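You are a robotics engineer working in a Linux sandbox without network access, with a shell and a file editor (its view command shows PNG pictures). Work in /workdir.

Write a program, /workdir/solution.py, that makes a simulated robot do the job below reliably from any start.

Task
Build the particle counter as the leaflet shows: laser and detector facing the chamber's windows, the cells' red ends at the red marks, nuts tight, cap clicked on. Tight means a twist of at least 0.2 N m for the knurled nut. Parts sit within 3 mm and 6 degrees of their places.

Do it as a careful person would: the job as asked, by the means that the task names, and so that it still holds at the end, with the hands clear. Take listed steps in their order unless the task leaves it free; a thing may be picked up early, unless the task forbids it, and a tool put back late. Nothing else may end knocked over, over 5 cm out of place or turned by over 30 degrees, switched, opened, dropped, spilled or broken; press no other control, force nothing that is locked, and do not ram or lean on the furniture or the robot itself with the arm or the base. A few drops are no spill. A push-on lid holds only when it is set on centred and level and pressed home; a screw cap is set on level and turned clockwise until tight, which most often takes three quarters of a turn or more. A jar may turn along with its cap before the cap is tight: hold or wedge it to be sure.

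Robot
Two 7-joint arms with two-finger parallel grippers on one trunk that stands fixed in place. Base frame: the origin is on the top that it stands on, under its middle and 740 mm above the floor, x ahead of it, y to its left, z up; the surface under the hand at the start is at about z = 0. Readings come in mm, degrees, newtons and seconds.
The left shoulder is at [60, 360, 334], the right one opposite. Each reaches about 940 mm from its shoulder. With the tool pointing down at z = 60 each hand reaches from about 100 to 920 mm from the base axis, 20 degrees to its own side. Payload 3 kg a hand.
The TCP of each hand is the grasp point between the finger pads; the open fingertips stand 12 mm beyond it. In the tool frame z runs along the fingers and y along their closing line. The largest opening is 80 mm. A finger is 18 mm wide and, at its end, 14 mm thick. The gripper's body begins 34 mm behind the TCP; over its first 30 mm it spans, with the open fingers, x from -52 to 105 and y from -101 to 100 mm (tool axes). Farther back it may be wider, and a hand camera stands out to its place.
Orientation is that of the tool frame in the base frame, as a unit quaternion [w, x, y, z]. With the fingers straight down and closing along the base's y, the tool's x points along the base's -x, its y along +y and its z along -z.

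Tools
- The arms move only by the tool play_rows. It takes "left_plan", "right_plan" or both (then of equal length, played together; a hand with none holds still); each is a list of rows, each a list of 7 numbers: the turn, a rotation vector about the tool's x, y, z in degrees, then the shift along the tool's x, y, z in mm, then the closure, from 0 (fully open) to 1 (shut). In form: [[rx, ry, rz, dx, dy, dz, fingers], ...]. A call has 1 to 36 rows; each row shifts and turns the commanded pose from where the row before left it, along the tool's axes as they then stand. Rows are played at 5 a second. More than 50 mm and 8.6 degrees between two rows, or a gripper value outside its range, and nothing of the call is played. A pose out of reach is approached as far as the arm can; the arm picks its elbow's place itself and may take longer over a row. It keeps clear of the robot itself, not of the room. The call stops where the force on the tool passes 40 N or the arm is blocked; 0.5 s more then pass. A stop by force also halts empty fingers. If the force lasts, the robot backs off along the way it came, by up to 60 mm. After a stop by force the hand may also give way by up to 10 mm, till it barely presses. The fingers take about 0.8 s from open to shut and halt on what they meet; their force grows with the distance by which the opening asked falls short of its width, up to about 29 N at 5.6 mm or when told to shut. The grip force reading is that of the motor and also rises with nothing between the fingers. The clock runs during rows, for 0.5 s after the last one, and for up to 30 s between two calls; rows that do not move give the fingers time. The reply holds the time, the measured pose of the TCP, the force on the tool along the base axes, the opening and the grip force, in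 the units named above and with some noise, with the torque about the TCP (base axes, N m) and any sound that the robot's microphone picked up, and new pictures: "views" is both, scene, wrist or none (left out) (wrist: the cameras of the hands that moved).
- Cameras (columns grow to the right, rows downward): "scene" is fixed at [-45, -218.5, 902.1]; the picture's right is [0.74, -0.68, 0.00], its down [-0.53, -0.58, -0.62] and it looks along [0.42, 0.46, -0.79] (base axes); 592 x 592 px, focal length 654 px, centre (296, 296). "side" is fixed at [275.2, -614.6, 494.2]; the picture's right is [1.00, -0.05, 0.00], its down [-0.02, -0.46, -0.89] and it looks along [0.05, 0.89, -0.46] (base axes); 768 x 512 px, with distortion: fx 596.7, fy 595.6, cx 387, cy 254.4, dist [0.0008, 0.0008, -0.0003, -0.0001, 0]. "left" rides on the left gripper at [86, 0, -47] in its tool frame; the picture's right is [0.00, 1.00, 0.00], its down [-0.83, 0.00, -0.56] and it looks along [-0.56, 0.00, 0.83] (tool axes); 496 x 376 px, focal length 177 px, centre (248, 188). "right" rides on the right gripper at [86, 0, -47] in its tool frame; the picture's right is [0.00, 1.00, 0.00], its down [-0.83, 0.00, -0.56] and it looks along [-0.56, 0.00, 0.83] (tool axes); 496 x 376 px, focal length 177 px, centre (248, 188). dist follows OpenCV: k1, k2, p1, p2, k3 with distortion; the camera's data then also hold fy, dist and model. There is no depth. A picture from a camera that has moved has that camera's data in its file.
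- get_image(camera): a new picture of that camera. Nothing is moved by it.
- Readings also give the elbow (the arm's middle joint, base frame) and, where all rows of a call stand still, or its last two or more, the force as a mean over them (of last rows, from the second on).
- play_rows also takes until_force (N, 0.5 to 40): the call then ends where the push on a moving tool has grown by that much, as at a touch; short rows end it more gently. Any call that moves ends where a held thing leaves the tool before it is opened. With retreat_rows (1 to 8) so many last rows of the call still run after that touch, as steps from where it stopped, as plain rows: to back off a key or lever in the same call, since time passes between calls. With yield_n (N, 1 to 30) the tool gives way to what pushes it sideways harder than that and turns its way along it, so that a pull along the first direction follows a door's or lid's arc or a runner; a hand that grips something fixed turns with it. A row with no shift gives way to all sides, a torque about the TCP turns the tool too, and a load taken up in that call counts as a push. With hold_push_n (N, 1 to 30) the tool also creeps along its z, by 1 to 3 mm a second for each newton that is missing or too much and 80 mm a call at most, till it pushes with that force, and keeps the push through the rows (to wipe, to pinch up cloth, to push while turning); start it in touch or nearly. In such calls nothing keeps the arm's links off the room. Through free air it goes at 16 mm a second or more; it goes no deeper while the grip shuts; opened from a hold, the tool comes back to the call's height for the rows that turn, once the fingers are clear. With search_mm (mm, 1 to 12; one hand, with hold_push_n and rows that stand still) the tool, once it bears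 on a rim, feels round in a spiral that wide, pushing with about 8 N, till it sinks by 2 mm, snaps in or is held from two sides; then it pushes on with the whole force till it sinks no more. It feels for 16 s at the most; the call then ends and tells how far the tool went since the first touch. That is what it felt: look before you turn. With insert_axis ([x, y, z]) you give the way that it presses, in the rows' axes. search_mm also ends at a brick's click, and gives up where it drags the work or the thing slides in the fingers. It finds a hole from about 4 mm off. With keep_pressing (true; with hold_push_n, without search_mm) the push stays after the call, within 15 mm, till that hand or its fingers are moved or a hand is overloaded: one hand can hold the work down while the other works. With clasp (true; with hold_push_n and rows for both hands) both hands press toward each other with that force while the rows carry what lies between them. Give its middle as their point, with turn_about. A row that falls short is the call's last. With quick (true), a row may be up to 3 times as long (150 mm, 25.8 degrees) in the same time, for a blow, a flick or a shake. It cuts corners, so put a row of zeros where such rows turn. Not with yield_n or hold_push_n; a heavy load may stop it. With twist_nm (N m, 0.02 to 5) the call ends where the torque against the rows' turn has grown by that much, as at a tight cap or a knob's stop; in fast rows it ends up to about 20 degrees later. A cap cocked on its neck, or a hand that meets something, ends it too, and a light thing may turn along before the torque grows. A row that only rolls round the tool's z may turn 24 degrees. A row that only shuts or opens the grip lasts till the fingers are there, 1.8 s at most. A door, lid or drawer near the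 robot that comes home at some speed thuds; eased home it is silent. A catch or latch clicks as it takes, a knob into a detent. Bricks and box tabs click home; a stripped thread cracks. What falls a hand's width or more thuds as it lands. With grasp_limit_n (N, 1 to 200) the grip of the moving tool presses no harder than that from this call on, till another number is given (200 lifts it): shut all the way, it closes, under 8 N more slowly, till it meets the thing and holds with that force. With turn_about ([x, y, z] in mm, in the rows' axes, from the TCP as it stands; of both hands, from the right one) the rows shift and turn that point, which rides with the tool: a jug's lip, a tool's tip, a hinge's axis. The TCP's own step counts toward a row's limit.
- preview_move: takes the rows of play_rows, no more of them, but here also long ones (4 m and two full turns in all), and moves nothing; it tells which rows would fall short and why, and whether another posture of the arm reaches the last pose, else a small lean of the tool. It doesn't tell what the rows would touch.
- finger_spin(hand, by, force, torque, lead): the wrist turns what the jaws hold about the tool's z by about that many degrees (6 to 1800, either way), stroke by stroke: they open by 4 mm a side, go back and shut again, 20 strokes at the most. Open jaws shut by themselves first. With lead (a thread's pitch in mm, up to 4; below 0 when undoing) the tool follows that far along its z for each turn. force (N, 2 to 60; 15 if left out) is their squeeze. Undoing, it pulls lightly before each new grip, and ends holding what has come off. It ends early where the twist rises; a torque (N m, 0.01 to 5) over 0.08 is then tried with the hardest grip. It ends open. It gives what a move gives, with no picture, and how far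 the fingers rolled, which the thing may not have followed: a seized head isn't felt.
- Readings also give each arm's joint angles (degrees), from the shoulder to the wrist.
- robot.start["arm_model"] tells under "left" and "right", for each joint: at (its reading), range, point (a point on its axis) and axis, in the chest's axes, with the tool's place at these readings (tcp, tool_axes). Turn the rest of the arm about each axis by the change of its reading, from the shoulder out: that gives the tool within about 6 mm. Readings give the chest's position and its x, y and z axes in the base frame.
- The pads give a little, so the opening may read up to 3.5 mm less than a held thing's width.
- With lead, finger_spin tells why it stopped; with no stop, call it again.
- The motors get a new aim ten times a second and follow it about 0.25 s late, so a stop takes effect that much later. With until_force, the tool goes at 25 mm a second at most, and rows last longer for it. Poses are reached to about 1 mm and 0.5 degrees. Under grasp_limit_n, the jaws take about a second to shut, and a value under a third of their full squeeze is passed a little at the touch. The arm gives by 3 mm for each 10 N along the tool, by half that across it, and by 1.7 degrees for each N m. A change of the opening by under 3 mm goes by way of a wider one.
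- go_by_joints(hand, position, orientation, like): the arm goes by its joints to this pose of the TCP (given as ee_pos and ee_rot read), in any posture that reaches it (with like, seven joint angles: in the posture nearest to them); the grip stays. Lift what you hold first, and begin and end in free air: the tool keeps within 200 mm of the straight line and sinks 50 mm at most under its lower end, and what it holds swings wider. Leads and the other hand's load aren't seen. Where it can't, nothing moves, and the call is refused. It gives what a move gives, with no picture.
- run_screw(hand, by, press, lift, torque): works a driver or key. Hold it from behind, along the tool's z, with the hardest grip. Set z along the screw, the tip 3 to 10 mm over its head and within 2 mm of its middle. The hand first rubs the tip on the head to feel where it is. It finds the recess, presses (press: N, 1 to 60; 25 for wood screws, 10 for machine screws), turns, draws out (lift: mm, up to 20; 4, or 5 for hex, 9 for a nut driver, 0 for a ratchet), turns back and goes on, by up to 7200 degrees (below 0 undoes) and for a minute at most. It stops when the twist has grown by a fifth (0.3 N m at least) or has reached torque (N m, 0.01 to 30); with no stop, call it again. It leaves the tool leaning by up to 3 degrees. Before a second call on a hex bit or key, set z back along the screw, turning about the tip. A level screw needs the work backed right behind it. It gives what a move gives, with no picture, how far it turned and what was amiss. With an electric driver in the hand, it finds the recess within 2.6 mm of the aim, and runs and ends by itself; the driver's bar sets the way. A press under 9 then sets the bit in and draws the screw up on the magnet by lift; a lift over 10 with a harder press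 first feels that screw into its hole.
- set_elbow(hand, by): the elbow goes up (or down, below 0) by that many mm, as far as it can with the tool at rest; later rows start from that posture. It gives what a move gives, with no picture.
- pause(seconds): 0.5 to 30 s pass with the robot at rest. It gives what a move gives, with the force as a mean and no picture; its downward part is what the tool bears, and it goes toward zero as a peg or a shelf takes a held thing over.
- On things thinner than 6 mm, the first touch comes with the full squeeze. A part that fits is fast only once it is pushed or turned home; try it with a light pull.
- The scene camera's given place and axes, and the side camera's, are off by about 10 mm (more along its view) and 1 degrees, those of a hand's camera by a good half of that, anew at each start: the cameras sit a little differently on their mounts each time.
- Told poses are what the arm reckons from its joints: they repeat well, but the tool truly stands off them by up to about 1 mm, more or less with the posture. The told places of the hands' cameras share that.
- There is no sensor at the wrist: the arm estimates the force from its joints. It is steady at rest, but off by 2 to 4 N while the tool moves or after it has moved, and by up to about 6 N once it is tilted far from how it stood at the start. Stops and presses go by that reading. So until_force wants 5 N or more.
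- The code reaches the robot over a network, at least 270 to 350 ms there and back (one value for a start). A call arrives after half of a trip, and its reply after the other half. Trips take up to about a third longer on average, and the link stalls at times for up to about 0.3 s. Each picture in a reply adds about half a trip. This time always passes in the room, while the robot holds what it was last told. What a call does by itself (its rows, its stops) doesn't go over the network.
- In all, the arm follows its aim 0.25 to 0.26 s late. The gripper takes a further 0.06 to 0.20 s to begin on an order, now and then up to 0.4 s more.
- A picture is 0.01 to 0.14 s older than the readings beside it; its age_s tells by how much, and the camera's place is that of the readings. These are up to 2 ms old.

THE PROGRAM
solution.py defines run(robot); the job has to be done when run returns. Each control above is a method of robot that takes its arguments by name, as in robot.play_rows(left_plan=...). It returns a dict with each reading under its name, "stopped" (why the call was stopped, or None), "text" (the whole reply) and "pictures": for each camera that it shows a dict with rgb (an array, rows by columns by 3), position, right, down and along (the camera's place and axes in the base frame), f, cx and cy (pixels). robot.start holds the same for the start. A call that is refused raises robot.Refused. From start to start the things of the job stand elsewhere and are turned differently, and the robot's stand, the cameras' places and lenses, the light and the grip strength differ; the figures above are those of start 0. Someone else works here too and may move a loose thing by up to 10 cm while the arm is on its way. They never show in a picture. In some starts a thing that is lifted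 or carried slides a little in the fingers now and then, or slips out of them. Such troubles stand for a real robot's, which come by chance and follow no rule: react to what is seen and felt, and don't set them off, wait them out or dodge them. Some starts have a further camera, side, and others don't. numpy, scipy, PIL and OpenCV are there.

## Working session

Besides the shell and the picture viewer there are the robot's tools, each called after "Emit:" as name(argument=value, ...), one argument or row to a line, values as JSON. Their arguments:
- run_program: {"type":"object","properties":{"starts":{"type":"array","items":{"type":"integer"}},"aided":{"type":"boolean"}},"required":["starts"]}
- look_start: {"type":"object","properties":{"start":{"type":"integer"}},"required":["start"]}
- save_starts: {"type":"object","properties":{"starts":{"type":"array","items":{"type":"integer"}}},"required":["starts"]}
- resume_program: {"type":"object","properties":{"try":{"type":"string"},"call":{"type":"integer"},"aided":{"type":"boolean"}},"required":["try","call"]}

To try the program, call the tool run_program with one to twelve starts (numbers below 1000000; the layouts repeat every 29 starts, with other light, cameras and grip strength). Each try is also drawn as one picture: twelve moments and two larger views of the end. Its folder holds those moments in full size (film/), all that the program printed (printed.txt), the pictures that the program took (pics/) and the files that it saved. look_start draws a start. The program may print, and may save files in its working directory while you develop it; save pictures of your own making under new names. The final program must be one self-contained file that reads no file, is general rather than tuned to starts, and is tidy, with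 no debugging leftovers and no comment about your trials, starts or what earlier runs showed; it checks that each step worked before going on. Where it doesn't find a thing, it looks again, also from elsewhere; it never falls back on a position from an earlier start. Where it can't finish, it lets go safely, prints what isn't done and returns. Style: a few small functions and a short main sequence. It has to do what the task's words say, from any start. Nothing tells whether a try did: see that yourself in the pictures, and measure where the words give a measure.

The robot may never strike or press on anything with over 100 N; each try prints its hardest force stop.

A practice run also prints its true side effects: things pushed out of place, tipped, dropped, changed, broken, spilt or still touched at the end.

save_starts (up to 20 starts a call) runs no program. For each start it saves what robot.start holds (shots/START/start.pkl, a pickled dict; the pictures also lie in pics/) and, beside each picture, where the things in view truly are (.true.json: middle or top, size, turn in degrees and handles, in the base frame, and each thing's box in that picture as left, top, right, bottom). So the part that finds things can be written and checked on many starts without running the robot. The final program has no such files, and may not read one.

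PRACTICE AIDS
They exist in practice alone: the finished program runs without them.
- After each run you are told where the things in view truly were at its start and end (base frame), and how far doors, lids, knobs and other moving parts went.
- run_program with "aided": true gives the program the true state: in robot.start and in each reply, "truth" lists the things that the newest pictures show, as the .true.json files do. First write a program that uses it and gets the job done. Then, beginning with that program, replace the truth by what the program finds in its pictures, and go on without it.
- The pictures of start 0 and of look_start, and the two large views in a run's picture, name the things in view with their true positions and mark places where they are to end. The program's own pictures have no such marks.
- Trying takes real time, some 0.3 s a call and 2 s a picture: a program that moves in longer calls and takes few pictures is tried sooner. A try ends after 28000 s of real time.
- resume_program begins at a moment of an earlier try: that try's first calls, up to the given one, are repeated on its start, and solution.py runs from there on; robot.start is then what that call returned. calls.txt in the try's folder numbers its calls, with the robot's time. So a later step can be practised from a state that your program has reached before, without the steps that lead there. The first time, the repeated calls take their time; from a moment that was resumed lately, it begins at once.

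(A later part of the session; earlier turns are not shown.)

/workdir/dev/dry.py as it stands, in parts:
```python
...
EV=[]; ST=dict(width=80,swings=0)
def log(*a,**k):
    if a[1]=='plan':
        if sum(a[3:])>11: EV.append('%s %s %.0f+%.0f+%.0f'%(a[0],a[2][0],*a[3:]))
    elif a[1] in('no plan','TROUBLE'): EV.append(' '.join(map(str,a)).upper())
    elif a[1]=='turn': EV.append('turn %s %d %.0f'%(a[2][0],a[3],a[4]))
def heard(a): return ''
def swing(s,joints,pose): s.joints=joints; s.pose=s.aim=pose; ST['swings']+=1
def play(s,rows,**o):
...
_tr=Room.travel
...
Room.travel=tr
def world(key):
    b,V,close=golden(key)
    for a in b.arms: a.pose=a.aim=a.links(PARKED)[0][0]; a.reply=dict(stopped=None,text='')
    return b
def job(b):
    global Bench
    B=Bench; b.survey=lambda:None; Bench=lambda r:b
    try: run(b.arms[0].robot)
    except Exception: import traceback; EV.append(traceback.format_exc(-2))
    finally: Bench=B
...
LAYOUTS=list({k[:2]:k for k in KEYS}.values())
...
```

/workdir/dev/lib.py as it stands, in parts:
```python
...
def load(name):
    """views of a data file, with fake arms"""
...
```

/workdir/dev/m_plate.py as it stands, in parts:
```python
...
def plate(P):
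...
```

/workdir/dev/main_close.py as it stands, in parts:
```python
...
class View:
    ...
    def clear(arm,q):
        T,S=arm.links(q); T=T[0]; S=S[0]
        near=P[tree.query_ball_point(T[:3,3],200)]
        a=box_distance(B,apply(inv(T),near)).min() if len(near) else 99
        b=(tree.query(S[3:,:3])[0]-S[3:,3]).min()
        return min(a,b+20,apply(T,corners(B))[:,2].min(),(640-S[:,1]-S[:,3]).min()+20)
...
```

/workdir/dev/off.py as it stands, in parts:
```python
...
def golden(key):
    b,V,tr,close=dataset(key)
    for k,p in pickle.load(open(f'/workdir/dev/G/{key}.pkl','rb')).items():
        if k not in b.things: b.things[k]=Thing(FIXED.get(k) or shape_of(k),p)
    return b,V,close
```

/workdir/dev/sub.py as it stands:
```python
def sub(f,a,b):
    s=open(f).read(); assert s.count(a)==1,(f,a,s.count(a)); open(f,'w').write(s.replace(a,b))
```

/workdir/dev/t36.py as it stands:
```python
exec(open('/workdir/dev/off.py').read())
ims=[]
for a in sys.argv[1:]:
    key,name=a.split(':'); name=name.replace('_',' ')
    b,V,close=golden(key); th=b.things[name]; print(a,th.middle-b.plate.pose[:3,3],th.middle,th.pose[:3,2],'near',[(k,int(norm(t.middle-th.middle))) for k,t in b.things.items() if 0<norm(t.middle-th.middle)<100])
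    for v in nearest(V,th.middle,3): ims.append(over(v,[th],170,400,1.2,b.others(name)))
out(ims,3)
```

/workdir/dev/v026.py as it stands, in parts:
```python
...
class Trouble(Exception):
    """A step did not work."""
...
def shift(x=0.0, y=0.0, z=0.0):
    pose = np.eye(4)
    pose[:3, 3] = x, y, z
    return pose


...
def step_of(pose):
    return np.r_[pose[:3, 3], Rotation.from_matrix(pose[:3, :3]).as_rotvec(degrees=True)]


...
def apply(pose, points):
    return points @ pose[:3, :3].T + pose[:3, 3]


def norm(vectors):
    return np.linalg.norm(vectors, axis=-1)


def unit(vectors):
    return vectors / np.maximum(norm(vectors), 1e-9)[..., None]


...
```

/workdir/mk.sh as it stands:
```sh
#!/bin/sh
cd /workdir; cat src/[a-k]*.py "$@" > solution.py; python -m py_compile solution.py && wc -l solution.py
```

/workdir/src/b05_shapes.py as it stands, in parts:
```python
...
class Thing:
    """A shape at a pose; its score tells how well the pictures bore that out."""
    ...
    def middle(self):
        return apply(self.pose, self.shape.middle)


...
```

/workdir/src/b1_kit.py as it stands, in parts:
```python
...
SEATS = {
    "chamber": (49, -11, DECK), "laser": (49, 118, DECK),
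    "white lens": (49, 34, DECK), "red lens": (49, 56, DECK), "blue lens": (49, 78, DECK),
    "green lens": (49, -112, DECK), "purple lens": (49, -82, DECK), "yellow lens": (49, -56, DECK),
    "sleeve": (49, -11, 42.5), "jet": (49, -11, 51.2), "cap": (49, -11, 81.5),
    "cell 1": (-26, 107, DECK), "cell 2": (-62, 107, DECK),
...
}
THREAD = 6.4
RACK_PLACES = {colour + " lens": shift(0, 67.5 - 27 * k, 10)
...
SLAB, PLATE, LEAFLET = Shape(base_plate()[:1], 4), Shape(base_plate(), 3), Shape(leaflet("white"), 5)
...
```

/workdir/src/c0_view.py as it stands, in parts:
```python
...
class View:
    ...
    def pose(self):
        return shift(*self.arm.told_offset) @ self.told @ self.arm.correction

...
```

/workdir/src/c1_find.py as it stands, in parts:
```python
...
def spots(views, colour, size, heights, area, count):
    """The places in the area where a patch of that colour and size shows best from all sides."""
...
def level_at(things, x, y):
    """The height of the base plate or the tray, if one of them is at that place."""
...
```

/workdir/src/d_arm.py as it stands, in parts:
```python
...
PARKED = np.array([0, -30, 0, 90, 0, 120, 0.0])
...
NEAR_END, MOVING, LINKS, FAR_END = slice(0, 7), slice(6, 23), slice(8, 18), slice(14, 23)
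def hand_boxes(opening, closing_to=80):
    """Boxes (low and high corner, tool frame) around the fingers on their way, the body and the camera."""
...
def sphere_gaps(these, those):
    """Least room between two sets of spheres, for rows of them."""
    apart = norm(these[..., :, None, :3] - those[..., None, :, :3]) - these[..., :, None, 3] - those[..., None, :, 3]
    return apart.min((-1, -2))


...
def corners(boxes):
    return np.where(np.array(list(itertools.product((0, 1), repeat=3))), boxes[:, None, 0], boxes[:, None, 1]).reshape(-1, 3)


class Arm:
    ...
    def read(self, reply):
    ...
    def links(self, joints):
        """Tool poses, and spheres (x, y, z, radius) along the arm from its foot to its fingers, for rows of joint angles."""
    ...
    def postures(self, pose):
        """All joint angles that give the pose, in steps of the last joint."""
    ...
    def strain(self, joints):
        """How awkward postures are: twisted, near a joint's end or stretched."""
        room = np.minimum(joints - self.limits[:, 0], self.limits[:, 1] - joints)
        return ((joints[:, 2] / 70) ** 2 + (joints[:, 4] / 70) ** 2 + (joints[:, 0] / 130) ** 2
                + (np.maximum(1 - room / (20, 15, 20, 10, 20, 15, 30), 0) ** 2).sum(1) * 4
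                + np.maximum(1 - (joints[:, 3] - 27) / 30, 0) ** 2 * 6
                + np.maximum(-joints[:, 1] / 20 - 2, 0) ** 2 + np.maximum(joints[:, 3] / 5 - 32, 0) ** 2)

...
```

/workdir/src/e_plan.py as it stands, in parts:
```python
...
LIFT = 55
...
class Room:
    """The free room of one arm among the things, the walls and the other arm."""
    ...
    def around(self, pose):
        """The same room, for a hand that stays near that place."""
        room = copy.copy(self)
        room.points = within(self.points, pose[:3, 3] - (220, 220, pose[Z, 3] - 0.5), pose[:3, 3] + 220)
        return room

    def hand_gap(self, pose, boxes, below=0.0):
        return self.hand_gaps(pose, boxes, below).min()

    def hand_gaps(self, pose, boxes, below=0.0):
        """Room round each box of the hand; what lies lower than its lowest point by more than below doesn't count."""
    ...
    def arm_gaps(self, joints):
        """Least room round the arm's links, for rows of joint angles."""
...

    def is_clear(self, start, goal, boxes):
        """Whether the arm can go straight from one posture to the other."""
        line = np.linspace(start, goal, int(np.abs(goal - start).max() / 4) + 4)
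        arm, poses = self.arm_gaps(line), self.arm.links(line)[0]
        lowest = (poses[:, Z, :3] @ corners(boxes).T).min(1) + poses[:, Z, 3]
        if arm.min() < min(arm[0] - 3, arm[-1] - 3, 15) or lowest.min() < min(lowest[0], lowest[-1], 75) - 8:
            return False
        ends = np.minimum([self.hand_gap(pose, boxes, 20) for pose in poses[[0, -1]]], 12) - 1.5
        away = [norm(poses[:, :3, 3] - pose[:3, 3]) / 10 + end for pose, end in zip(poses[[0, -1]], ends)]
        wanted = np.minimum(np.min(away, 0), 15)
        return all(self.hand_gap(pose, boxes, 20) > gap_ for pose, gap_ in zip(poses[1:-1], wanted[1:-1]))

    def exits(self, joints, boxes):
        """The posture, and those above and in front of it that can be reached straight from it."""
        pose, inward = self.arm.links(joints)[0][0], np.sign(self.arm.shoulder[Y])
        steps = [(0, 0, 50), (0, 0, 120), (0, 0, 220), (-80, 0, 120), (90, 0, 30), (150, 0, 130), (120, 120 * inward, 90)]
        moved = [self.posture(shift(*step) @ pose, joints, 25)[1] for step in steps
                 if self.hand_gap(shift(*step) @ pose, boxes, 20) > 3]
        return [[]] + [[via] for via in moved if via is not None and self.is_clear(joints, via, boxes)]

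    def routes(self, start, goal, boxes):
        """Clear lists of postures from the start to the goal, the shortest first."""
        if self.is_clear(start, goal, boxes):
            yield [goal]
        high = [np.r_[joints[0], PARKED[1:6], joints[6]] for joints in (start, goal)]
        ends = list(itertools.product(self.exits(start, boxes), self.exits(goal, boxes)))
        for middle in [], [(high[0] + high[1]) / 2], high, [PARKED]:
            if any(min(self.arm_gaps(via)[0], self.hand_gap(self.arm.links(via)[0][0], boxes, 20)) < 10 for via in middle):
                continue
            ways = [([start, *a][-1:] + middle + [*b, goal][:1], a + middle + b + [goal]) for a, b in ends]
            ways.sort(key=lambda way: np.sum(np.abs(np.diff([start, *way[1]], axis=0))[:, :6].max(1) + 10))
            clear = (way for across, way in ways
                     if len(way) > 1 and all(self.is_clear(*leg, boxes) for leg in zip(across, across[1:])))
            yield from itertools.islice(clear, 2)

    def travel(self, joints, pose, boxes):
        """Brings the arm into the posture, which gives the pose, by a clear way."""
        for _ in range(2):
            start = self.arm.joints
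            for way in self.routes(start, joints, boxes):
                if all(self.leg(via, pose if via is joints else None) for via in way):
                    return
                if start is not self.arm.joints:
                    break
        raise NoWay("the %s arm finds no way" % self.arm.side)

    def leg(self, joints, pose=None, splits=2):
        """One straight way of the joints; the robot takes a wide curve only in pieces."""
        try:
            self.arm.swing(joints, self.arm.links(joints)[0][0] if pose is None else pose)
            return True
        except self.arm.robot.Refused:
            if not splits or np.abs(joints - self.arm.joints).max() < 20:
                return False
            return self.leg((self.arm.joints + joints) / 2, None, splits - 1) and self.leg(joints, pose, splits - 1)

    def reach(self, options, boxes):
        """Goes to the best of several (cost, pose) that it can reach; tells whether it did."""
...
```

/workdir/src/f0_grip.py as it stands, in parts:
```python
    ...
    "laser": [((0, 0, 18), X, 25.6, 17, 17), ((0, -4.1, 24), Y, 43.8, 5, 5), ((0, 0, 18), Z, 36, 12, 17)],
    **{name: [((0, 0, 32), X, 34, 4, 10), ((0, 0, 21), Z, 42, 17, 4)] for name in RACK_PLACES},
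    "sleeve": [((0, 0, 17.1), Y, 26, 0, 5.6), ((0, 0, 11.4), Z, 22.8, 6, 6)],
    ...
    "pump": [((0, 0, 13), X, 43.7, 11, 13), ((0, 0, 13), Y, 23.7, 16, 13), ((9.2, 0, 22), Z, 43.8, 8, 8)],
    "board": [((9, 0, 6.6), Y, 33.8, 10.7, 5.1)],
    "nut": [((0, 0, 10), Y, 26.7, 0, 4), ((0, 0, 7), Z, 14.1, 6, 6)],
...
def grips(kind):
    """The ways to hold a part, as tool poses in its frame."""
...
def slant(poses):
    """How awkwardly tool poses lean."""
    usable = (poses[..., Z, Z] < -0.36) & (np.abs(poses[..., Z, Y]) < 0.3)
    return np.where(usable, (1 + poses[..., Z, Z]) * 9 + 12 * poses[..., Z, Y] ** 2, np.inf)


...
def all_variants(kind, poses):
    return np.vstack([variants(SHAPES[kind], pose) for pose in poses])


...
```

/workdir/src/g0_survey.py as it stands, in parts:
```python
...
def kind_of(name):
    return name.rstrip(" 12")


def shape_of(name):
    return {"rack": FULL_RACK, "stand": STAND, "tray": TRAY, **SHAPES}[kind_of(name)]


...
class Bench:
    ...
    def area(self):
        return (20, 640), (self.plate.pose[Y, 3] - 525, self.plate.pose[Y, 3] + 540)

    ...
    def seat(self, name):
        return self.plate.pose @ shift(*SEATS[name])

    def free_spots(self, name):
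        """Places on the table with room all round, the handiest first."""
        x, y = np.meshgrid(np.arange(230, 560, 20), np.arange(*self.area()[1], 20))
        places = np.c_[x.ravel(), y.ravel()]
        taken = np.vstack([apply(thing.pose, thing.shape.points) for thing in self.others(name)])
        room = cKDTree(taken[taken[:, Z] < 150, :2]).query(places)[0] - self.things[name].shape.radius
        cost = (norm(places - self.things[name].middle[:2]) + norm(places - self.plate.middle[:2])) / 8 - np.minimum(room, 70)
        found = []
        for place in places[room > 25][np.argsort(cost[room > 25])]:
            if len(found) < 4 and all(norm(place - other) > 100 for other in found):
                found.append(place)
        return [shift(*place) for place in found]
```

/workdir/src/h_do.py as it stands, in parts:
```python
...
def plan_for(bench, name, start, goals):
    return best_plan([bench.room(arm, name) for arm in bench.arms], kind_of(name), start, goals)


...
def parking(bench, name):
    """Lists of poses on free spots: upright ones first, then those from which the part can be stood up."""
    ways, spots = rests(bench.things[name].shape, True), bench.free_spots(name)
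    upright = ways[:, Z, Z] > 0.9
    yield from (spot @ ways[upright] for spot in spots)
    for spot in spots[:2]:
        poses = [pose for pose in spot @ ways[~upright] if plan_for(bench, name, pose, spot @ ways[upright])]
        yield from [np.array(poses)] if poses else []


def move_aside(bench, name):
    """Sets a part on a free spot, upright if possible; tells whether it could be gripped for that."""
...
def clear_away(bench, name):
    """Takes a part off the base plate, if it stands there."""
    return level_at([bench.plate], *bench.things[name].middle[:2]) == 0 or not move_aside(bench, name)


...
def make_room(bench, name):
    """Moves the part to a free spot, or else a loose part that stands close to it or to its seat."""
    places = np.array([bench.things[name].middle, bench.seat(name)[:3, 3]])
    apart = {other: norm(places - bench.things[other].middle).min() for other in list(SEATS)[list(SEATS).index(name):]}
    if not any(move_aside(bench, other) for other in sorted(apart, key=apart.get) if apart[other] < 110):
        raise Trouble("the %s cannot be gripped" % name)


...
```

View /workdir/v/s.png

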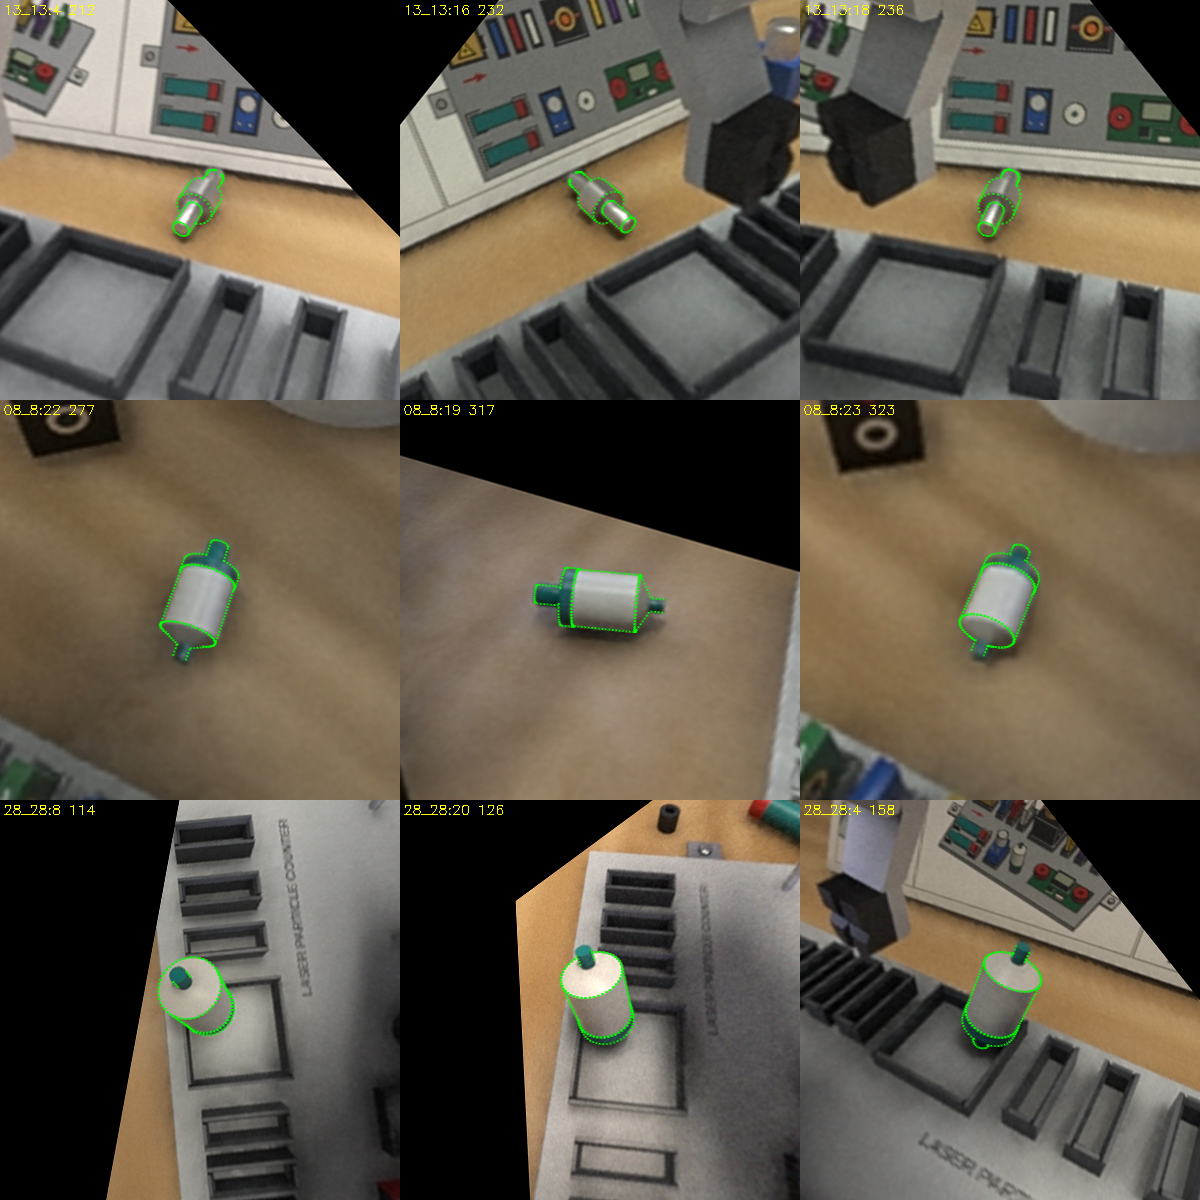

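```bash
cd /workdir && pkill -f dev/dry.py; python - <<'E'
s=open('dev/dry.py').read()
s=s.replace("    elif a[1] in('no plan','TROUBLE'): EV.append(' '.join(map(str,a)).upper())","""    elif a[1] in('no plan','TROUBLE'):
        t=' '.join(map(str,a)).upper()
        if EV[-1:]!=[t]: EV.append(t)
        if a[1]=='TROUBLE' and a[2]=='Trouble': pickle.dump({k:t.pose for k,t in ST['b'].things.items()},open('/workdir/dev/stuck_%s.pkl'%ST['key'][:2],'wb')); raise Trouble('abort')""")
s=s.replace("    b,V,close=golden(key)\n","    b,V,close=golden(key); ST.update(b=b,key=key)\n")
open('dev/dry.py','w').write(s)
E
timeout 500 python dev/dry.py 21 22 23 24 25 26 27 28 15 17 | cut -c1-500; rm -f v/s.png; python dev/t36.py 15_44:board 17_17:board 18_18:white_lens
```

```text
15_44 60s 58: ASIDE jet [230, 25] | BOARD NO PLAN | BOARD TROUBLE TROUBLE THE BOARD CANNOT BE GRIPPED | Not done: board, nut 1, nut 2 (abort).
17_17 67s 69: ASIDE jet [450, -275] | ASIDE capsule [470, -415] | NOROUTE | BOARD NO PLAN | BOARD TROUBLE TROUBLE THE BOARD CANNOT BE GRIPPED | Not done: board, nut 1, nut 2 (abort).
21_21 86s 59: ASIDE capsule [230, 305] | cell 1 l 1+11+3 | PUMP NO PLAN | PUMP TROUBLE TROUBLE THE PUMP CANNOT BE GRIPPED | Not done: pump, board, nut 1, nut 2 (abort).
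22_22 29s 73: ASIDE jet [230, -75] | ASIDE capsule [550, 385] | CELL 1 NO PLAN | ASIDE cell 1 [230, -135] lying | turn r 28 7 | turn r 66 3
23_23 21s 66: NOROUTE | NOROUTE | turn l 28 7 | turn r 66 3
24_53 80s 55: NOROUTE | NOROUTE | NOROUTE | NOROUTE | NOROUTE | NOROUTE | NOROUTE | NOROUTE | NOROUTE | NOROUTE | ASIDE white lens [250, 285] | PUMP NO PLAN | PUMP TROUBLE TROUBLE THE PUMP CANNOT BE GRIPPED | Not done: pump, board, nut 1, nut 2 (abort).
25_25 22s 62: NOROUTE | turn l 28 7 | turn l 66 3
26_55 16s 72: cell 2 r 2+6+3 | turn l 28 7 | turn l 66 3
27_27 69s 52: ASIDE jet [230, 5] | ASIDE capsule [230, -75] | PUMP NO PLAN | PUMP TROUBLE TROUBLE THE PUMP CANNOT BE GRIPPED | Not done: pump, board, nut 1, nut 2 (abort).
28_28 18s 77: ASIDE capsule [550, -395] | turn l 28 7 | turn l 66 3
15_44:board [ 203.73 -233.99    5.95] [ 574.82 -184.07    5.95] [ 0. -0.  1.] near []
17_17:board [-287.8  -161.51    5.95] [  83.41 -211.11    5.95] [-0.  0.  1.] near []
18_18:white_lens [-149.78  228.13   31.  ] [221.01 278.44  31.  ] [-0. -0.  1.] near [('rack', 70), ('green lens', 81), ('red lens', 53), ('purple lens', 27)]
```

View /workdir/v/s.png

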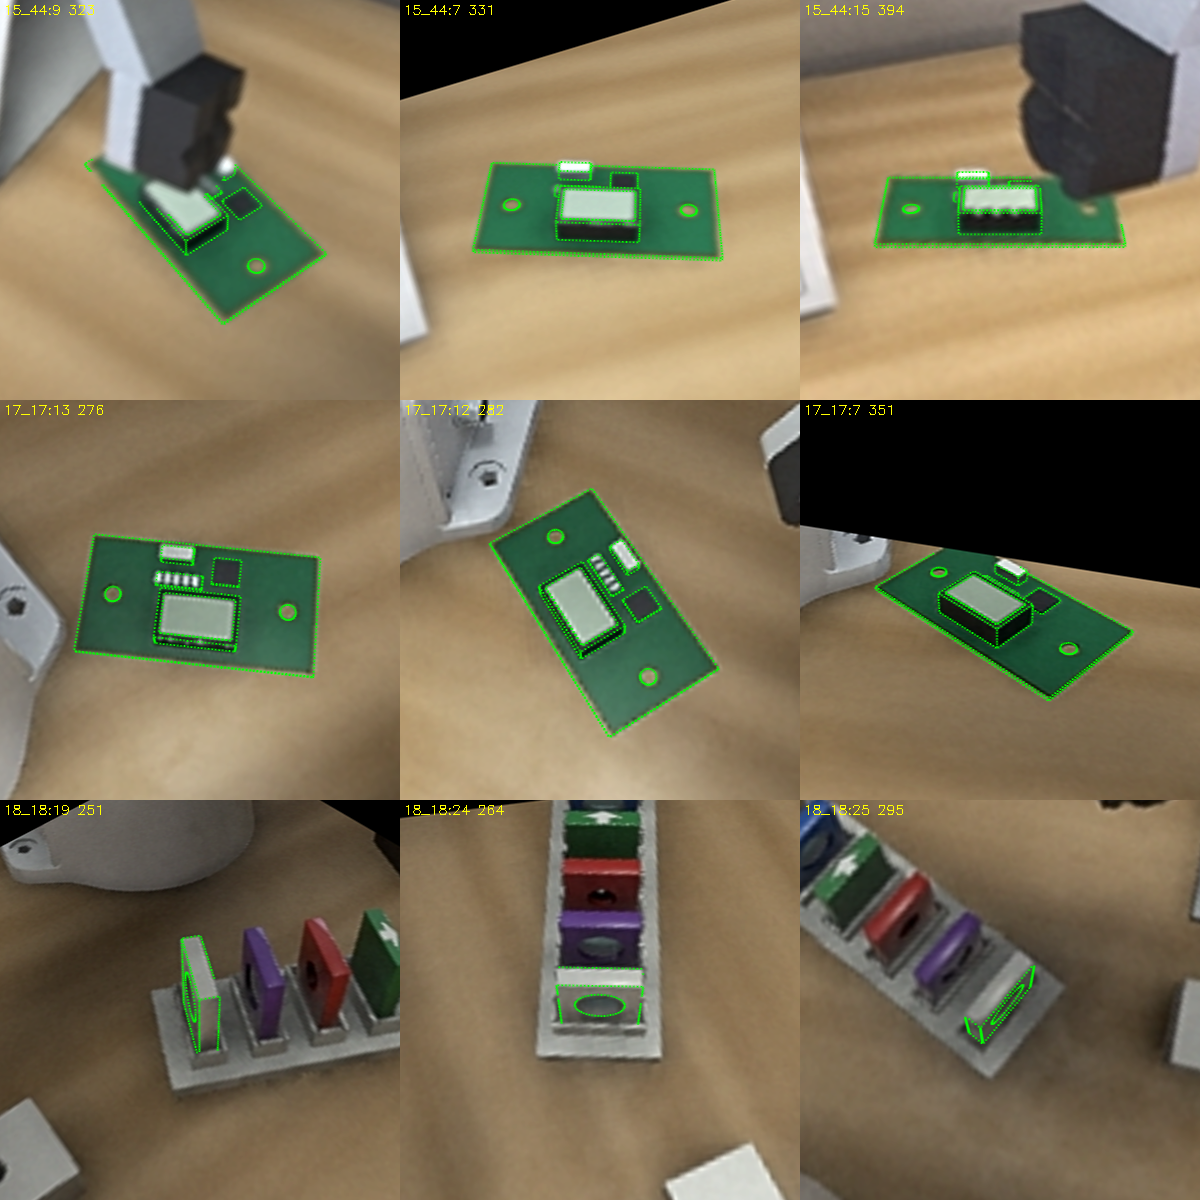

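```bash
cd /workdir && cat > dev/why.py <<'E'
__name__='x'; exec(open('/workdir/dev/dry.py').read())
import collections
for a in sys.argv[1:]:
    lay,name=a.split(':'); name=name.replace('_',' '); b=world([k for k in LAYOUTS if k[:2]==lay][0])
    if os.path.exists(f'/workdir/dev/stuck_{lay}.pkl'):
        for k,p in pickle.load(open(f'/workdir/dev/stuck_{lay}.pkl','rb')).items(): b.things[k].pose=p
    th=b.things[name]; kind=kind_of(name); print(a,th.middle,'yaw %.0f'%step_of(th.pose)[5],'plate',b.plate.pose[:2,3],'leaflet',b.things['leaflet'].pose[:2,3],'near',[(k,int(norm(apply(t.pose,t.shape.points)-th.middle).min())) for k,t in b.things.items() if t is not th and norm(apply(t.pose,t.shape.points)-th.middle).min()<110])
    R=[]
    rooms=[b.room(arm,name) for arm in b.arms]; here=rooms[0].around(th.pose)
    for g in grips(kind):
        for p in all_variants(kind,[th.pose])@g.pose:
            sl=slant(p)
            if sl<30:
                gaps=here.hand_gaps(shift(z=-1.2)@p,hand_boxes(g.width+5,g.width)); R.append((gaps.min(),gaps.argmin(),g.cost,sl,g.width,p))
    ok=[r for r in R if r[0]>.3]; print('  poses',len(R),'hand ok',len(ok),'best gaps',[(round(float(r[0]),1),int(r[1]),round(float(r[2]),1),round(float(r[3]),1)) for r in sorted(R,key=lambda r:-r[0])[:3]])
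    for room in rooms:
        O=[]
        for r in sorted(ok,key=lambda r:r[2]+r[3])[:400:max(1,min(len(ok),400)//60)]:
            o=[]
            for p in (r[5],shift(z=LIFT)@r[5]):
                J=room.arm.postures(p)
                if not len(J): o.append(None); continue
                G=room.arm_gaps(J); S=room.arm.strain(J); k=np.argmax(np.minimum(G,10)-S/2); sp=room.arm.links(J[k])[1]
                o.append((G[k],S[k],sphere_gaps(sp[:,FAR_END],sp[:,NEAR_END])[0]-6,J[k]))
            if None not in o: O.append((min(o[0][0],o[1][0]),max(o[0][1],o[1][1]),min(o[0][2],o[1][2]),r[2],r[3],r[4],r[0],room.hand_gap(shift(z=LIFT)@r[5],hand_boxes(40)),o[0][3]))
        print('  ',room.arm.side,'ik',len(O))
        for o in sorted(O,key=lambda o:-min(o[0],5)+(o[1]+o[3]+o[4])/3)[:3]: print('      armgap %.0f strain %.1f self %.0f grip %.1f slant %.1f w %.0f handgap %.1f liftgap %.1f'%o[:8],o[8].round())
E
python dev/why.py 15:board 17:board 18:white_lens 21:pump 24:pump 27:pump
```

```text
15:board [ 574.82 -184.07    5.95] yaw 156 plate [371.08  49.92] leaflet [532.37 109.79] near [('leaflet', 84)]
  poses 392 hand ok 0 best gaps [(-1.0, 0, 0.1, 5.2), (-1.0, 0, 0.1, 5.2), (-1.0, 0, 0.2, 5.2)]
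   left ik 0
   right ik 0
17:board [  83.41 -211.11    5.95] yaw -36 plate [371.21 -49.6 ] leaflet [527.89 -53.96] near [('right', 57)]
  poses 392 hand ok 2 best gaps [(2.5, 6, 3.9, 1.6), (1.6, 6, 3.0, 1.6), (-0.8, 7, 1.6, 0.8)]
   left ik 2
      armgap -22 strain 2.0 self 262 grip 3.9 slant 1.6 w 34 handgap 2.5 liftgap 1.1 [101.  36. -12. 121. -83.  22. -45.]
      armgap -22 strain 2.0 self 263 grip 3.0 slant 1.6 w 34 handgap 1.6 liftgap 0.1 [102.  37. -13. 121. -83.  21. -45.]
   right ik 0
18:white_lens [221.01 278.44  31.  ] yaw -26 plate [370.79  50.31] leaflet [485.12  59.42] near [('left', 108), ('plate', 105), ('rack', 12), ('blue lens', 103), ('green lens', 77), ('red lens', 49), ('purple lens', 22), ('stand', 78)]
  poses 530 hand ok 329 best gaps [(13.1, 6, 3.5, 3.8), (13.1, 6, 3.4, 3.8), (12.8, 6, 2.4, 3.8)]
   left ik 57
      armgap -5 strain 2.5 self -5 grip 2.8 slant 5.2 w 34 handgap 8.0 liftgap 18.0 [ 42.  21.  22. 162. -55.  70.   7.]
      armgap -7 strain 2.6 self -7 grip 0.2 slant 5.2 w 34 handgap 7.7 liftgap 17.1 [ 47.  22.  17. 162. -55.  68.   7.]
      armgap -7 strain 2.6 self -7 grip 1.5 slant 5.2 w 34 handgap 8.0 liftgap 17.7 [ 41.  21.  23. 163. -56.  70.   7.]
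   right ik 66
      armgap -6 strain 8.5 self 300 grip 2.8 slant 5.2 w 34 handgap 8.0 liftgap 18.0 [  74.   38.    4.  117. -161.   42.  -11.]
      armgap -8 strain 8.6 self 304 grip 0.2 slant 5.2 w 34 handgap 7.7 liftgap 17.1 [  77.   40.    0.  116. -161.   41.   -9.]
      armgap -8 strain 8.5 self 304 grip 1.5 slant 5.2 w 34 handgap 8.0 liftgap 17.7 [  75.   39.    3.  116. -161.   41.  -11.]
21:pump [481.02 410.9   21.9 ] yaw 131 plate [371.15 349.94] leaflet [531.03 353.56] near [('plate', 29), ('leaflet', 55), ('blue lens', 45), ('red lens', 43), ('white lens', 49), ('chamber', 63), ('laser', 62), ('sleeve', 87), ('cap', 105), ('jet', 95)]
  poses 1316 hand ok 0 best gaps [(-1.4, 2, 4.0, 0.3), (-1.4, 5, 4.0, 0.3), (-1.5, 5, 3.8, 0.3)]
   left ik 0
   right ik 0
24:pump [ 486.4  -116.25   21.9 ] yaw 154 plate [370.64 -50.16] leaflet [531.14 -64.89] near [('plate', 34), ('leaflet', 50), ('yellow lens', 50), ('green lens', 65), ('purple lens', 51), ('white lens', 108), ('chamber', 55), ('sleeve', 80), ('cap', 99), ('jet', 88)]
  poses 1316 hand ok 0 best gaps [(-3.9, 7, 4.0, 0.3), (-4.1, 9, 3.4, 0.0), (-4.1, 9, 0.2, 0.3)]
   left ik 0
   right ik 0
27:pump [482.5   36.05  21.9 ] yaw 129 plate [370.93  50.14] leaflet [528.12 -25.79] near [('plate', 31), ('leaflet', 50), ('yellow lens', 59), ('blue lens', 99), ('green lens', 104), ('red lens', 80), ('purple lens', 78), ('white lens', 63), ('chamber', 40), ('sleeve', 57), ('cap', 81), ('jet', 66)]
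  poses 1316 hand ok 0 best gaps [(-3.1, 6, 0.1, 0.0), (-3.1, 6, 0.3, 0.0), (-3.1, 6, 0.6, 0.0)]
   left ik 0
   right ik 0
```

```bash
cd /workdir && python - <<'E'
exec(open('dev/sub.py').read())
f='src/f0_grip.py'
sub(f,'''[((0, 0, 32), X, 34, 4, 10), ((0, 0, 21), Z, 42, 17, 4)]''','''[((0, 0, 32), X, 34, 4, 10), ((0, 0, 38), Y, 8, 12, 4), ((0, 0, 21), Z, 42, 17, 4)]''')
sub(f,'''"board": [((9, 0, 6.6), Y, 33.8, 10.7, 5.1)],''','''"board": [((9, 0, 6.6), Y, 33.8, 10.7, 5.1), ((9, 5, 6.6), X, 21.4, 8, 5.1)],''')
E
cat > dev/t37.py <<'E'
__name__='x'; exec(open('/workdir/dev/dry.py').read())
for kind in('board','white lens'):
    G=grips(kind)
    for w in {g.width for g in G}:
        print(kind,w,sum(g.width==w for g in G),[(round(float(g.cost),1),g.pose[:3,3].round().tolist(),round(float(g.pose[2,2]),2)) for g in sorted((g for g in G if g.width==w),key=lambda g:g.cost+slant(g.pose))[:3]])
N=[]
def tr(s,joints,pose,boxes):
    try: _tr(s,joints,pose,boxes)
    except NoWay:
        st=s.arm.joints; sp=s.arm.links(joints)[1]
        print('NOROUTE',s.arm.side,'from',st.round(),s.arm.pose[:3,3].round(),'exits',len(s.exits(st,boxes))-1,'\n      to',joints.round(),pose[:3,3].round(),'exits',len(s.exits(joints,boxes))-1,'armgap %.0f self %.0f hand %.0f'%(s.arm_gaps(joints)[0],sphere_gaps(sp[:,FAR_END],sp[:,NEAR_END])[0]-6,s.hand_gap(pose,boxes,20)),len(boxes))
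        N.append(1)
        if len(N)>1: raise Trouble('x')
        raise
Room.travel=tr
for l in sys.argv[1:]:
    N.clear(); print(l); job(world([k for k in LAYOUTS if k[:2]==l][0]))
E
python dev/t37.py 01 11 16 18 20 23 24 25 | cut -c1-220
```

```text
board 33.8 484 [(0.1, [9.0, 0.0, 11.0], -1.0), (0.1, [9.0, 0.0, 11.0], -1.0), (0.1, [9.0, 0.0, 10.0], -1.0)]
board 21.4 14 [(1.1, [9.0, 5.0, 17.0], -1.0), (1.1, [9.0, 5.0, 17.0], -1.0), (1.9, [9.0, 5.0, 19.0], -1.0)]
white lens 8 726 [(0.2, [-0.0, 0.0, 42.0], -1.0), (0.2, [-0.0, 0.0, 41.0], -1.0), (0.2, [-0.0, 0.0, 40.0], -1.0)]
white lens 34 603 [(0.1, [-0.0, -0.0, 35.0], -1.0), (0.1, [-0.0, -0.0, 34.0], -1.0), (0.1, [-0.0, -0.0, 36.0], -1.0)]
white lens 42 2016 [(0.2, [0.0, 0.0, 21.0], -0.0), (0.2, [0.0, 0.0, 21.0], -0.0), (0.3, [6.0, -0.0, 21.0], -0.0)]
01
NOROUTE right from [ 58.  38.   9. 100.  -8.  42. -49.] [327. 248.  99.] exits 6 
      to [ 21.  30.  13. 120.  17.  31.  81.] [539. -20.  81.] exits 0 armgap 50 self 311 hand 9 12
11
NOROUTE left from [  0. -30.   0.  90.   0. 120.   0.] [353. 360. 705.] exits 3 
      to [ -12.   20.  -69.  163. -148.  -28.  -47.] [100. 498.  95.] exits 0 armgap 22 self 22 hand 18 12
16
NOROUTE right from [  0. -30.   0.  90.   0. 120.   0.] [ 353. -360.  705.] exits 3 
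      to [ 14.  14.  -9. 147.   7.  19.  91.] [ 505. -332.   77.] exits 0 armgap 50 self 216 hand 9 12
18
NOROUTE left from [  0. -30.   0.  90.   0. 120.   0.] [353. 360. 705.] exits 3 
      to [ -53.   10.   40.  161.  146.  -28. -183.] [202. 470.  98.] exits 0 armgap 1 self 1 hand 18 12
NOROUTE left from [101.  77. -74. 166.  56.  80. -77.] [214. 465.  99.] exits 4 
      to [  32.   35.  -32.  151.  138.  -31. -197.] [241. 547.  99.] exits 0 armgap 46 self 46 hand -20 13
Not done: chamber, laser, white lens, red lens, blue lens, green lens, purple lens, yellow lens, sleeve, jet, cap, cell 1, cell 2, spacer 1, spacer 2, capsule, pump, board, nut 1, nut 2 (abort).
NOROUTE left from [103.  87. -71. 165.  63.  88. -81.] [214. 465.  90.] exits 0 
      to [  0. -30.   0.  90.   0. 120.   0.] [353. 360. 705.] exits 3 armgap 50 self 322 hand 18 12
20
NOROUTE right from [ 32.   7.   7. 144.  -2.  29. -19.] [421. -61. 135.] exits 7 
      to [ 49.  57.   1.  66. -11.  68. -35.] [547. 172.  71.] exits 0 armgap 50 self 433 hand 7 12
NOROUTE left from [  0. -30.   0.  90.   0. 120.   0.] [353. 360. 705.] exits 3 
      to [ -1.  24.  20. 135.  19.  19.  89.] [547. 172.  71.] exits 0 armgap 43 self 261 hand 7 12
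Not done: cap, cell 1, cell 2, spacer 1, spacer 2, capsule, pump, board, nut 1, nut 2 (abort).
23
NOROUTE left from [  0. -30.   0.  90.   0. 120.   0.] [353. 360. 705.] exits 3 
      to [  1.  21.   1. 136.  -1.  23. -27.] [559. 340.  70.] exits 0 armgap 42 self 258 hand 10 12
NOROUTE left from [  0. -30.   0.  90.   0. 120.   0.] [353. 360. 705.] exits 3 
      to [-12.  23.  12. 133.  19.  31.  57.] [563. 333.  71.] exits 0 armgap 50 self 268 hand 8 12
Not done: cap, cell 1, cell 2, spacer 1, spacer 2, capsule, pump, board, nut 1, nut 2 (abort).
24
NOROUTE right from [ -12.   43.   46.  136.  -49.   -4. -199.] [420.  60.  92.] exits 4 
      to [  0. -30.   0.  90.   0. 120.   0.] [ 353. -360.  705.] exits 3 armgap 50 self 322 hand 18 12
NOROUTE right from [ -12.   43.   46.  136.  -49.   -4. -199.] [420.  60.  92.] exits 4 
      to [  0. -30.   0.  90.   0. 120.   0.] [ 353. -360.  705.] exits 3 armgap 50 self 322 hand 18 12
Not done: white lens, red lens, blue lens, green lens, purple lens, yellow lens, sleeve, jet, cap, cell 1, cell 2, spacer 1, spacer 2, capsule, pump, board, nut 1, nut 2 (abort).
NOROUTE right from [ -12.   43.   46.  136.  -49.   -4. -199.] [420.  60.  92.] exits 4 
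      to [  0. -30.   0.  90.   0. 120.   0.] [ 353. -360.  705.] exits 3 armgap 50 self 322 hand 18 12
25
NOROUTE left from [  0. -30.   0.  90.   0. 120.   0.] [353. 360. 705.] exits 3 
      to [ 53.   2. -55. 164. -46.  43. -21.] [332. 426.  87.] exits 0 armgap 21 self 63 hand 6 12
```

```bash
cd /workdir && python - <<'E'
exec(open('dev/sub.py').read())
f='src/e_plan.py'
sub(f,'''            if any(min(self.arm_gaps(via)[0], self.hand_gap(self.arm.links(via)[0][0], boxes, 20)) < 10 for via in middle):
                continue
''','''            if any(self.gap_at(via, boxes) < 10 for via in middle):
                continue
''')
sub(f,'''            yield from itertools.islice(clear, 2)
''','''            yield from itertools.islice(clear, 2)
        yield from itertools.islice(self.detours(start, goal, boxes), 2)

    def detours(self, start, goal, boxes):
        """Routes from two random trees of postures that grow toward each other."""
        random, trees = np.random.default_rng(0), ([[start]], [[goal]])
        for near, far in [trees, trees[::-1]] * 500:
            target = PARKED + random.normal(size=7) * (70, 40, 50, 40, 70, 50, 100)
            way = min(near, key=lambda way: norm(way[-1] - target) + 300 * random.random())
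            step = unit(unit(target - way[-1]) + random.normal(size=7) / 4) * random.choice((10, 25, 60))
            via = np.clip(way[-1] + step, *(self.arm.limits + (5, -5)).T)
            if self.gap_at(via, boxes) > min(self.gap_at(way[-1], boxes), 15) and self.is_clear(way[-1], via, boxes):
                near.append([*way, via])
                meeting = min(far, key=lambda other: norm(other[-1] - via))
                if self.is_clear(via, meeting[-1], boxes):
                    yield self.shortened([*way, via, *meeting[::-1]][::1 if near is trees[0] else -1], boxes)

    def shortened(self, way, boxes):
        """The postures after the first, without those that can be skipped."""
        if len(way) < 2:
            return []
        k = next(k for k in range(len(way) - 1, 0, -1) if k == 1 or self.is_clear(way[0], way[k], boxes))
        return [way[k], *self.shortened(way[k:], boxes)]
''')
sub(f,'''    def is_clear(self''','''    def gap_at(self, joints, boxes):
        return min(self.arm_gaps(joints)[0], self.hand_gap(self.arm.links(joints)[0][0], boxes, 20))

    def is_clear(self''')
f='src/g0_survey.py'
sub(f,'''        room = cKDTree(taken[taken[:, Z] < 150, :2]).query(places)[0] - self.things[name].shape.radius
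        cost = (norm(places - self.things[name].middle[:2]) + norm(places - self.plate.middle[:2])) / 8 - np.minimum(room, 70)
''','''        room = cKDTree(taken[taken[:, Z] < 150, :2]).query(places)[0] - self.things[name].shape.radius
        cost = (norm(places - self.things[name].middle[:2]) + norm(places - self.plate.middle[:2])) / 8 - np.minimum(room, 70)
        tall = np.r_[taken[taken[:, Z] > 60, :2], np.c_[x[0], 0 * x[0] + self.area()[1][1]]]
        cost += np.maximum(130 - cKDTree(tall).query(places)[0], 0)
        cost += sum(np.maximum(290 - norm(places - arm.shoulder[:2]), 0) for arm in self.arms)
''')
f='src/h_do.py'
sub(f,'''    """Takes a part off the base plate, if it stands there."""
    return level_at([bench.plate], *bench.things[name].middle[:2]) == 0 or not move_aside(bench, name)
''','''    """Takes a part off the base plate, or out of the lane behind it that the work will close."""
    x, y, _ = bench.things[name].middle - bench.plate.pose[:3, 3]
    return not (-87 < x < 190 and abs(y) < 153 + 30 * (x > 60) and move_aside(bench, name))
''')
s=open('dev/dry.py').read()
s=s.replace("def world(key):","""_dt=Room.detours
def dt(s,*a):
    t0=time.process_time()
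    for w in _dt(s,*a): EV.append('detour %d %.0fs'%(len(w),time.process_time()-t0)); yield w
Room.detours=dt
def world(key):""").replace("elif a[1]=='turn': EV","elif a[1]=='turn' and (a[3]<26 or a[4]>9): EV")
open('dev/dry.py','w').write(s)
E
rm dev/stuck_*; timeout 570 python dev/dry.py 01 11 13 15 16 17 18 20 21 23 24 25 27 | cut -c1-500
```

```text
01_59 35s 75: ASIDE jet [230, 105] | ASIDE spacer 1 [470, -95] lying | detour 3 0s | detour 4 0s
11_11 50s 82: ASIDE spacer 2 [550, 625] | chamber l 0+9+3 | detour 4 0s | detour 3 0s | CELL 1 NO PLAN | ASIDE cell 1 [230, -95] lying | PUMP NO PLAN | ASIDE pump [550, -55]
13_13 53s 33: JET NO PLAN | ASIDE pump [430, -225] | JET NO PLAN | JET TROUBLE TROUBLE THE JET CANNOT BE GRIPPED | Not done: jet, cap, cell 1, cell 2, spacer 1, spacer 2, capsule, pump, board, nut 1, nut 2 (abort).
15_44 18s 71: ASIDE jet [230, 25]
16_16 23s 79: ASIDE jet [230, -55] | ASIDE spacer 1 [250, -95] | ASIDE capsule [490, 305] | detour 2 0s | detour 3 0s
17_17 26s 85: ASIDE jet [450, -395] | ASIDE capsule [430, -255] | detour 2 0s | detour 2 0s | BOARD NO PLAN | ASIDE board [430, -355]
18_18 17s 83: chamber l 0+10+3 | detour 2 0s | detour 4 0s | detour 3 0s | detour 5 0s | red lens l 2+13+3
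20_49 31s 78: ASIDE sleeve [230, -55] | ASIDE capsule [230, -135] | detour 2 0s | detour 2 0s | CELL 1 NO PLAN | ASIDE cell 1 [470, -555] lying
21_21 41s 82: ASIDE jet [410, 105] | ASIDE spacer 1 [310, 145] lying | ASIDE capsule [250, 605] | ASIDE pump [550, 745] | cell 1 l 1+11+3
23_23 19s 68: ASIDE sleeve [230, -15] | detour 2 0s
24_53 25s 83: ASIDE spacer 2 [510, -395] | ASIDE pump [530, 325] | detour 3 0s
25_25 21s 64: detour 3 0s
27_27 23s 76: ASIDE sleeve [450, 265] | ASIDE jet [450, 385] | ASIDE capsule [230, -15] | ASIDE pump [550, 385]
```

```bash
cd /workdir && python - <<'E'
exec(open('dev/sub.py').read())
f='src/h_do.py'
sub(f,'''    """Takes a part off the base plate, or out of the lane behind it that the work will close."""
    x, y, _ = bench.things[name].middle - bench.plate.pose[:3, 3]
    return not (-87 < x < 190 and abs(y) < 153 + 30 * (x > 60) and move_aside(bench, name))
''','''    """Moves a part that stands on the base plate, or so close to it that the parts before it would shut it in."""
    thing, later = bench.things[name], copy.copy(bench)
    later.things = bench.things | {other: Thing(shape_of(other), bench.seat(other)) for other in ORDER[:ORDER.index(name)]}
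    outside = (np.abs(thing.middle - bench.plate.middle)[:2] - SLAB.corners.max(0)[:2]).max()
    in_the_way = outside < 3 or outside < 100 and not (plan_for(later, name, thing.pose, [bench.seat(name)])
                                                       or plan_for(later, name, thing.pose, next(parking(later, name))))
    return not (in_the_way and move_aside(bench, name))
''')
sub(f,'list(SEATS)[list(SEATS).index(name):]','ORDER[ORDER.index(name):]')
sub('src/b1_kit.py','THREAD = 6.4','ORDER, THREAD = list(SEATS), 6.4')
E
rm dev/stuck_*; python dev/why.py 13:jet
```

```text
13:jet [489.46 -21.97   7.8 ] yaw 69 plate [371.     0.27] leaflet [510.95  74.63] near [('plate', 34), ('leaflet', 31)]
  poses 6678 hand ok 17 best gaps [(15.9, 9, 2.4, 0.3), (15.9, 6, 2.7, 0.3), (14.4, 9, 0.4, 0.3)]
   left ik 17
      armgap 50 strain 0.1 self 307 grip 0.0 slant 0.0 w 16 handgap 1.8 liftgap 18.0 [ 37.  36.   4. 119.  -5.  24.  45.]
      armgap 50 strain 0.1 self 307 grip 0.0 slant 0.0 w 16 handgap 1.8 liftgap 18.0 [ 37.  37.   4. 119.  -5.  24.  45.]
      armgap 49 strain 0.1 self 307 grip 0.0 slant 0.0 w 16 handgap 1.8 liftgap 18.0 [ 38.  37.   4. 119.  -5.  24.  45.]
   right ik 17
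      armgap 50 strain 0.1 self 287 grip 0.0 slant 0.0 w 16 handgap 1.8 liftgap 18.0 [ 34.  34.   4. 125.  -6.  21.  43.]
      armgap 50 strain 0.1 self 287 grip 0.0 slant 0.0 w 16 handgap 1.8 liftgap 18.0 [ 34.  34.   4. 125.  -6.  21.  43.]
      armgap 49 strain 0.1 self 287 grip 0.0 slant 0.0 w 16 handgap 1.8 liftgap 18.0 [ 34.  34.   4. 125.  -6.  21.  43.]
```

```bash
cd /workdir && python - <<'E'
exec(open('dev/sub.py').read())
f='src/h_do.py'
sub(f,'''then those from which the part can be stood up."""''','''then those from which the part can be seated or stood up."""''')
sub(f,'''    for spot in spots[:2]:
        poses = [pose for pose in spot @ ways[~upright] if plan_for(bench, name, pose, spot @ ways[upright])]
''','''    for spot, is_last_step in itertools.product(spots[:2], (True, False)):
        goals = [bench.seat(name)] if is_last_step else spot @ ways[upright]
        poses = [pose for pose in spot @ ways[~upright] if plan_for(bench, name, pose, goals)]
''')
E
timeout 570 python dev/dry.py 13 08 21 27 | cut -c1-500
```

```text
08_8 74s 87: cell 2 r 1+8+4 | CAPSULE NO PLAN | ASIDE capsule [490, 345] lying | PUMP NO PLAN | ASIDE pump [350, -355]
13_13 65s 76: JET NO PLAN | ASIDE jet [430, -225] lying | jet l 2+2+8 | cell 2 l 4+7+3 | detour 3 0s | detour 3 0s
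21_21 41s 78: ASIDE capsule [410, 105] | ASIDE pump [250, 605] | cell 1 l 1+11+3
27_27 32s 73: ASIDE jet [450, 265] | ASIDE capsule [230, -15] | ASIDE pump [470, 385]
```

```bash
cd /workdir && ./mk.sh dev/logger.py && cat dev/L
```

```text
1838 solution.py
#!/bin/sh
# L run from to [grep -v pattern]
awk -v a=$2 -v b=$3 '/^[0-9]/{t=$1} t>=a && t<=b' /workdir/runs/$1/log.txt | uniq | grep -v "lifted None\|commanded pose is now\| seat \[\|${4:-zzzz}" | sed 's/-0\.0\b/0/g; s/\b0\.0\b/0/g' | cut -c1-150
```

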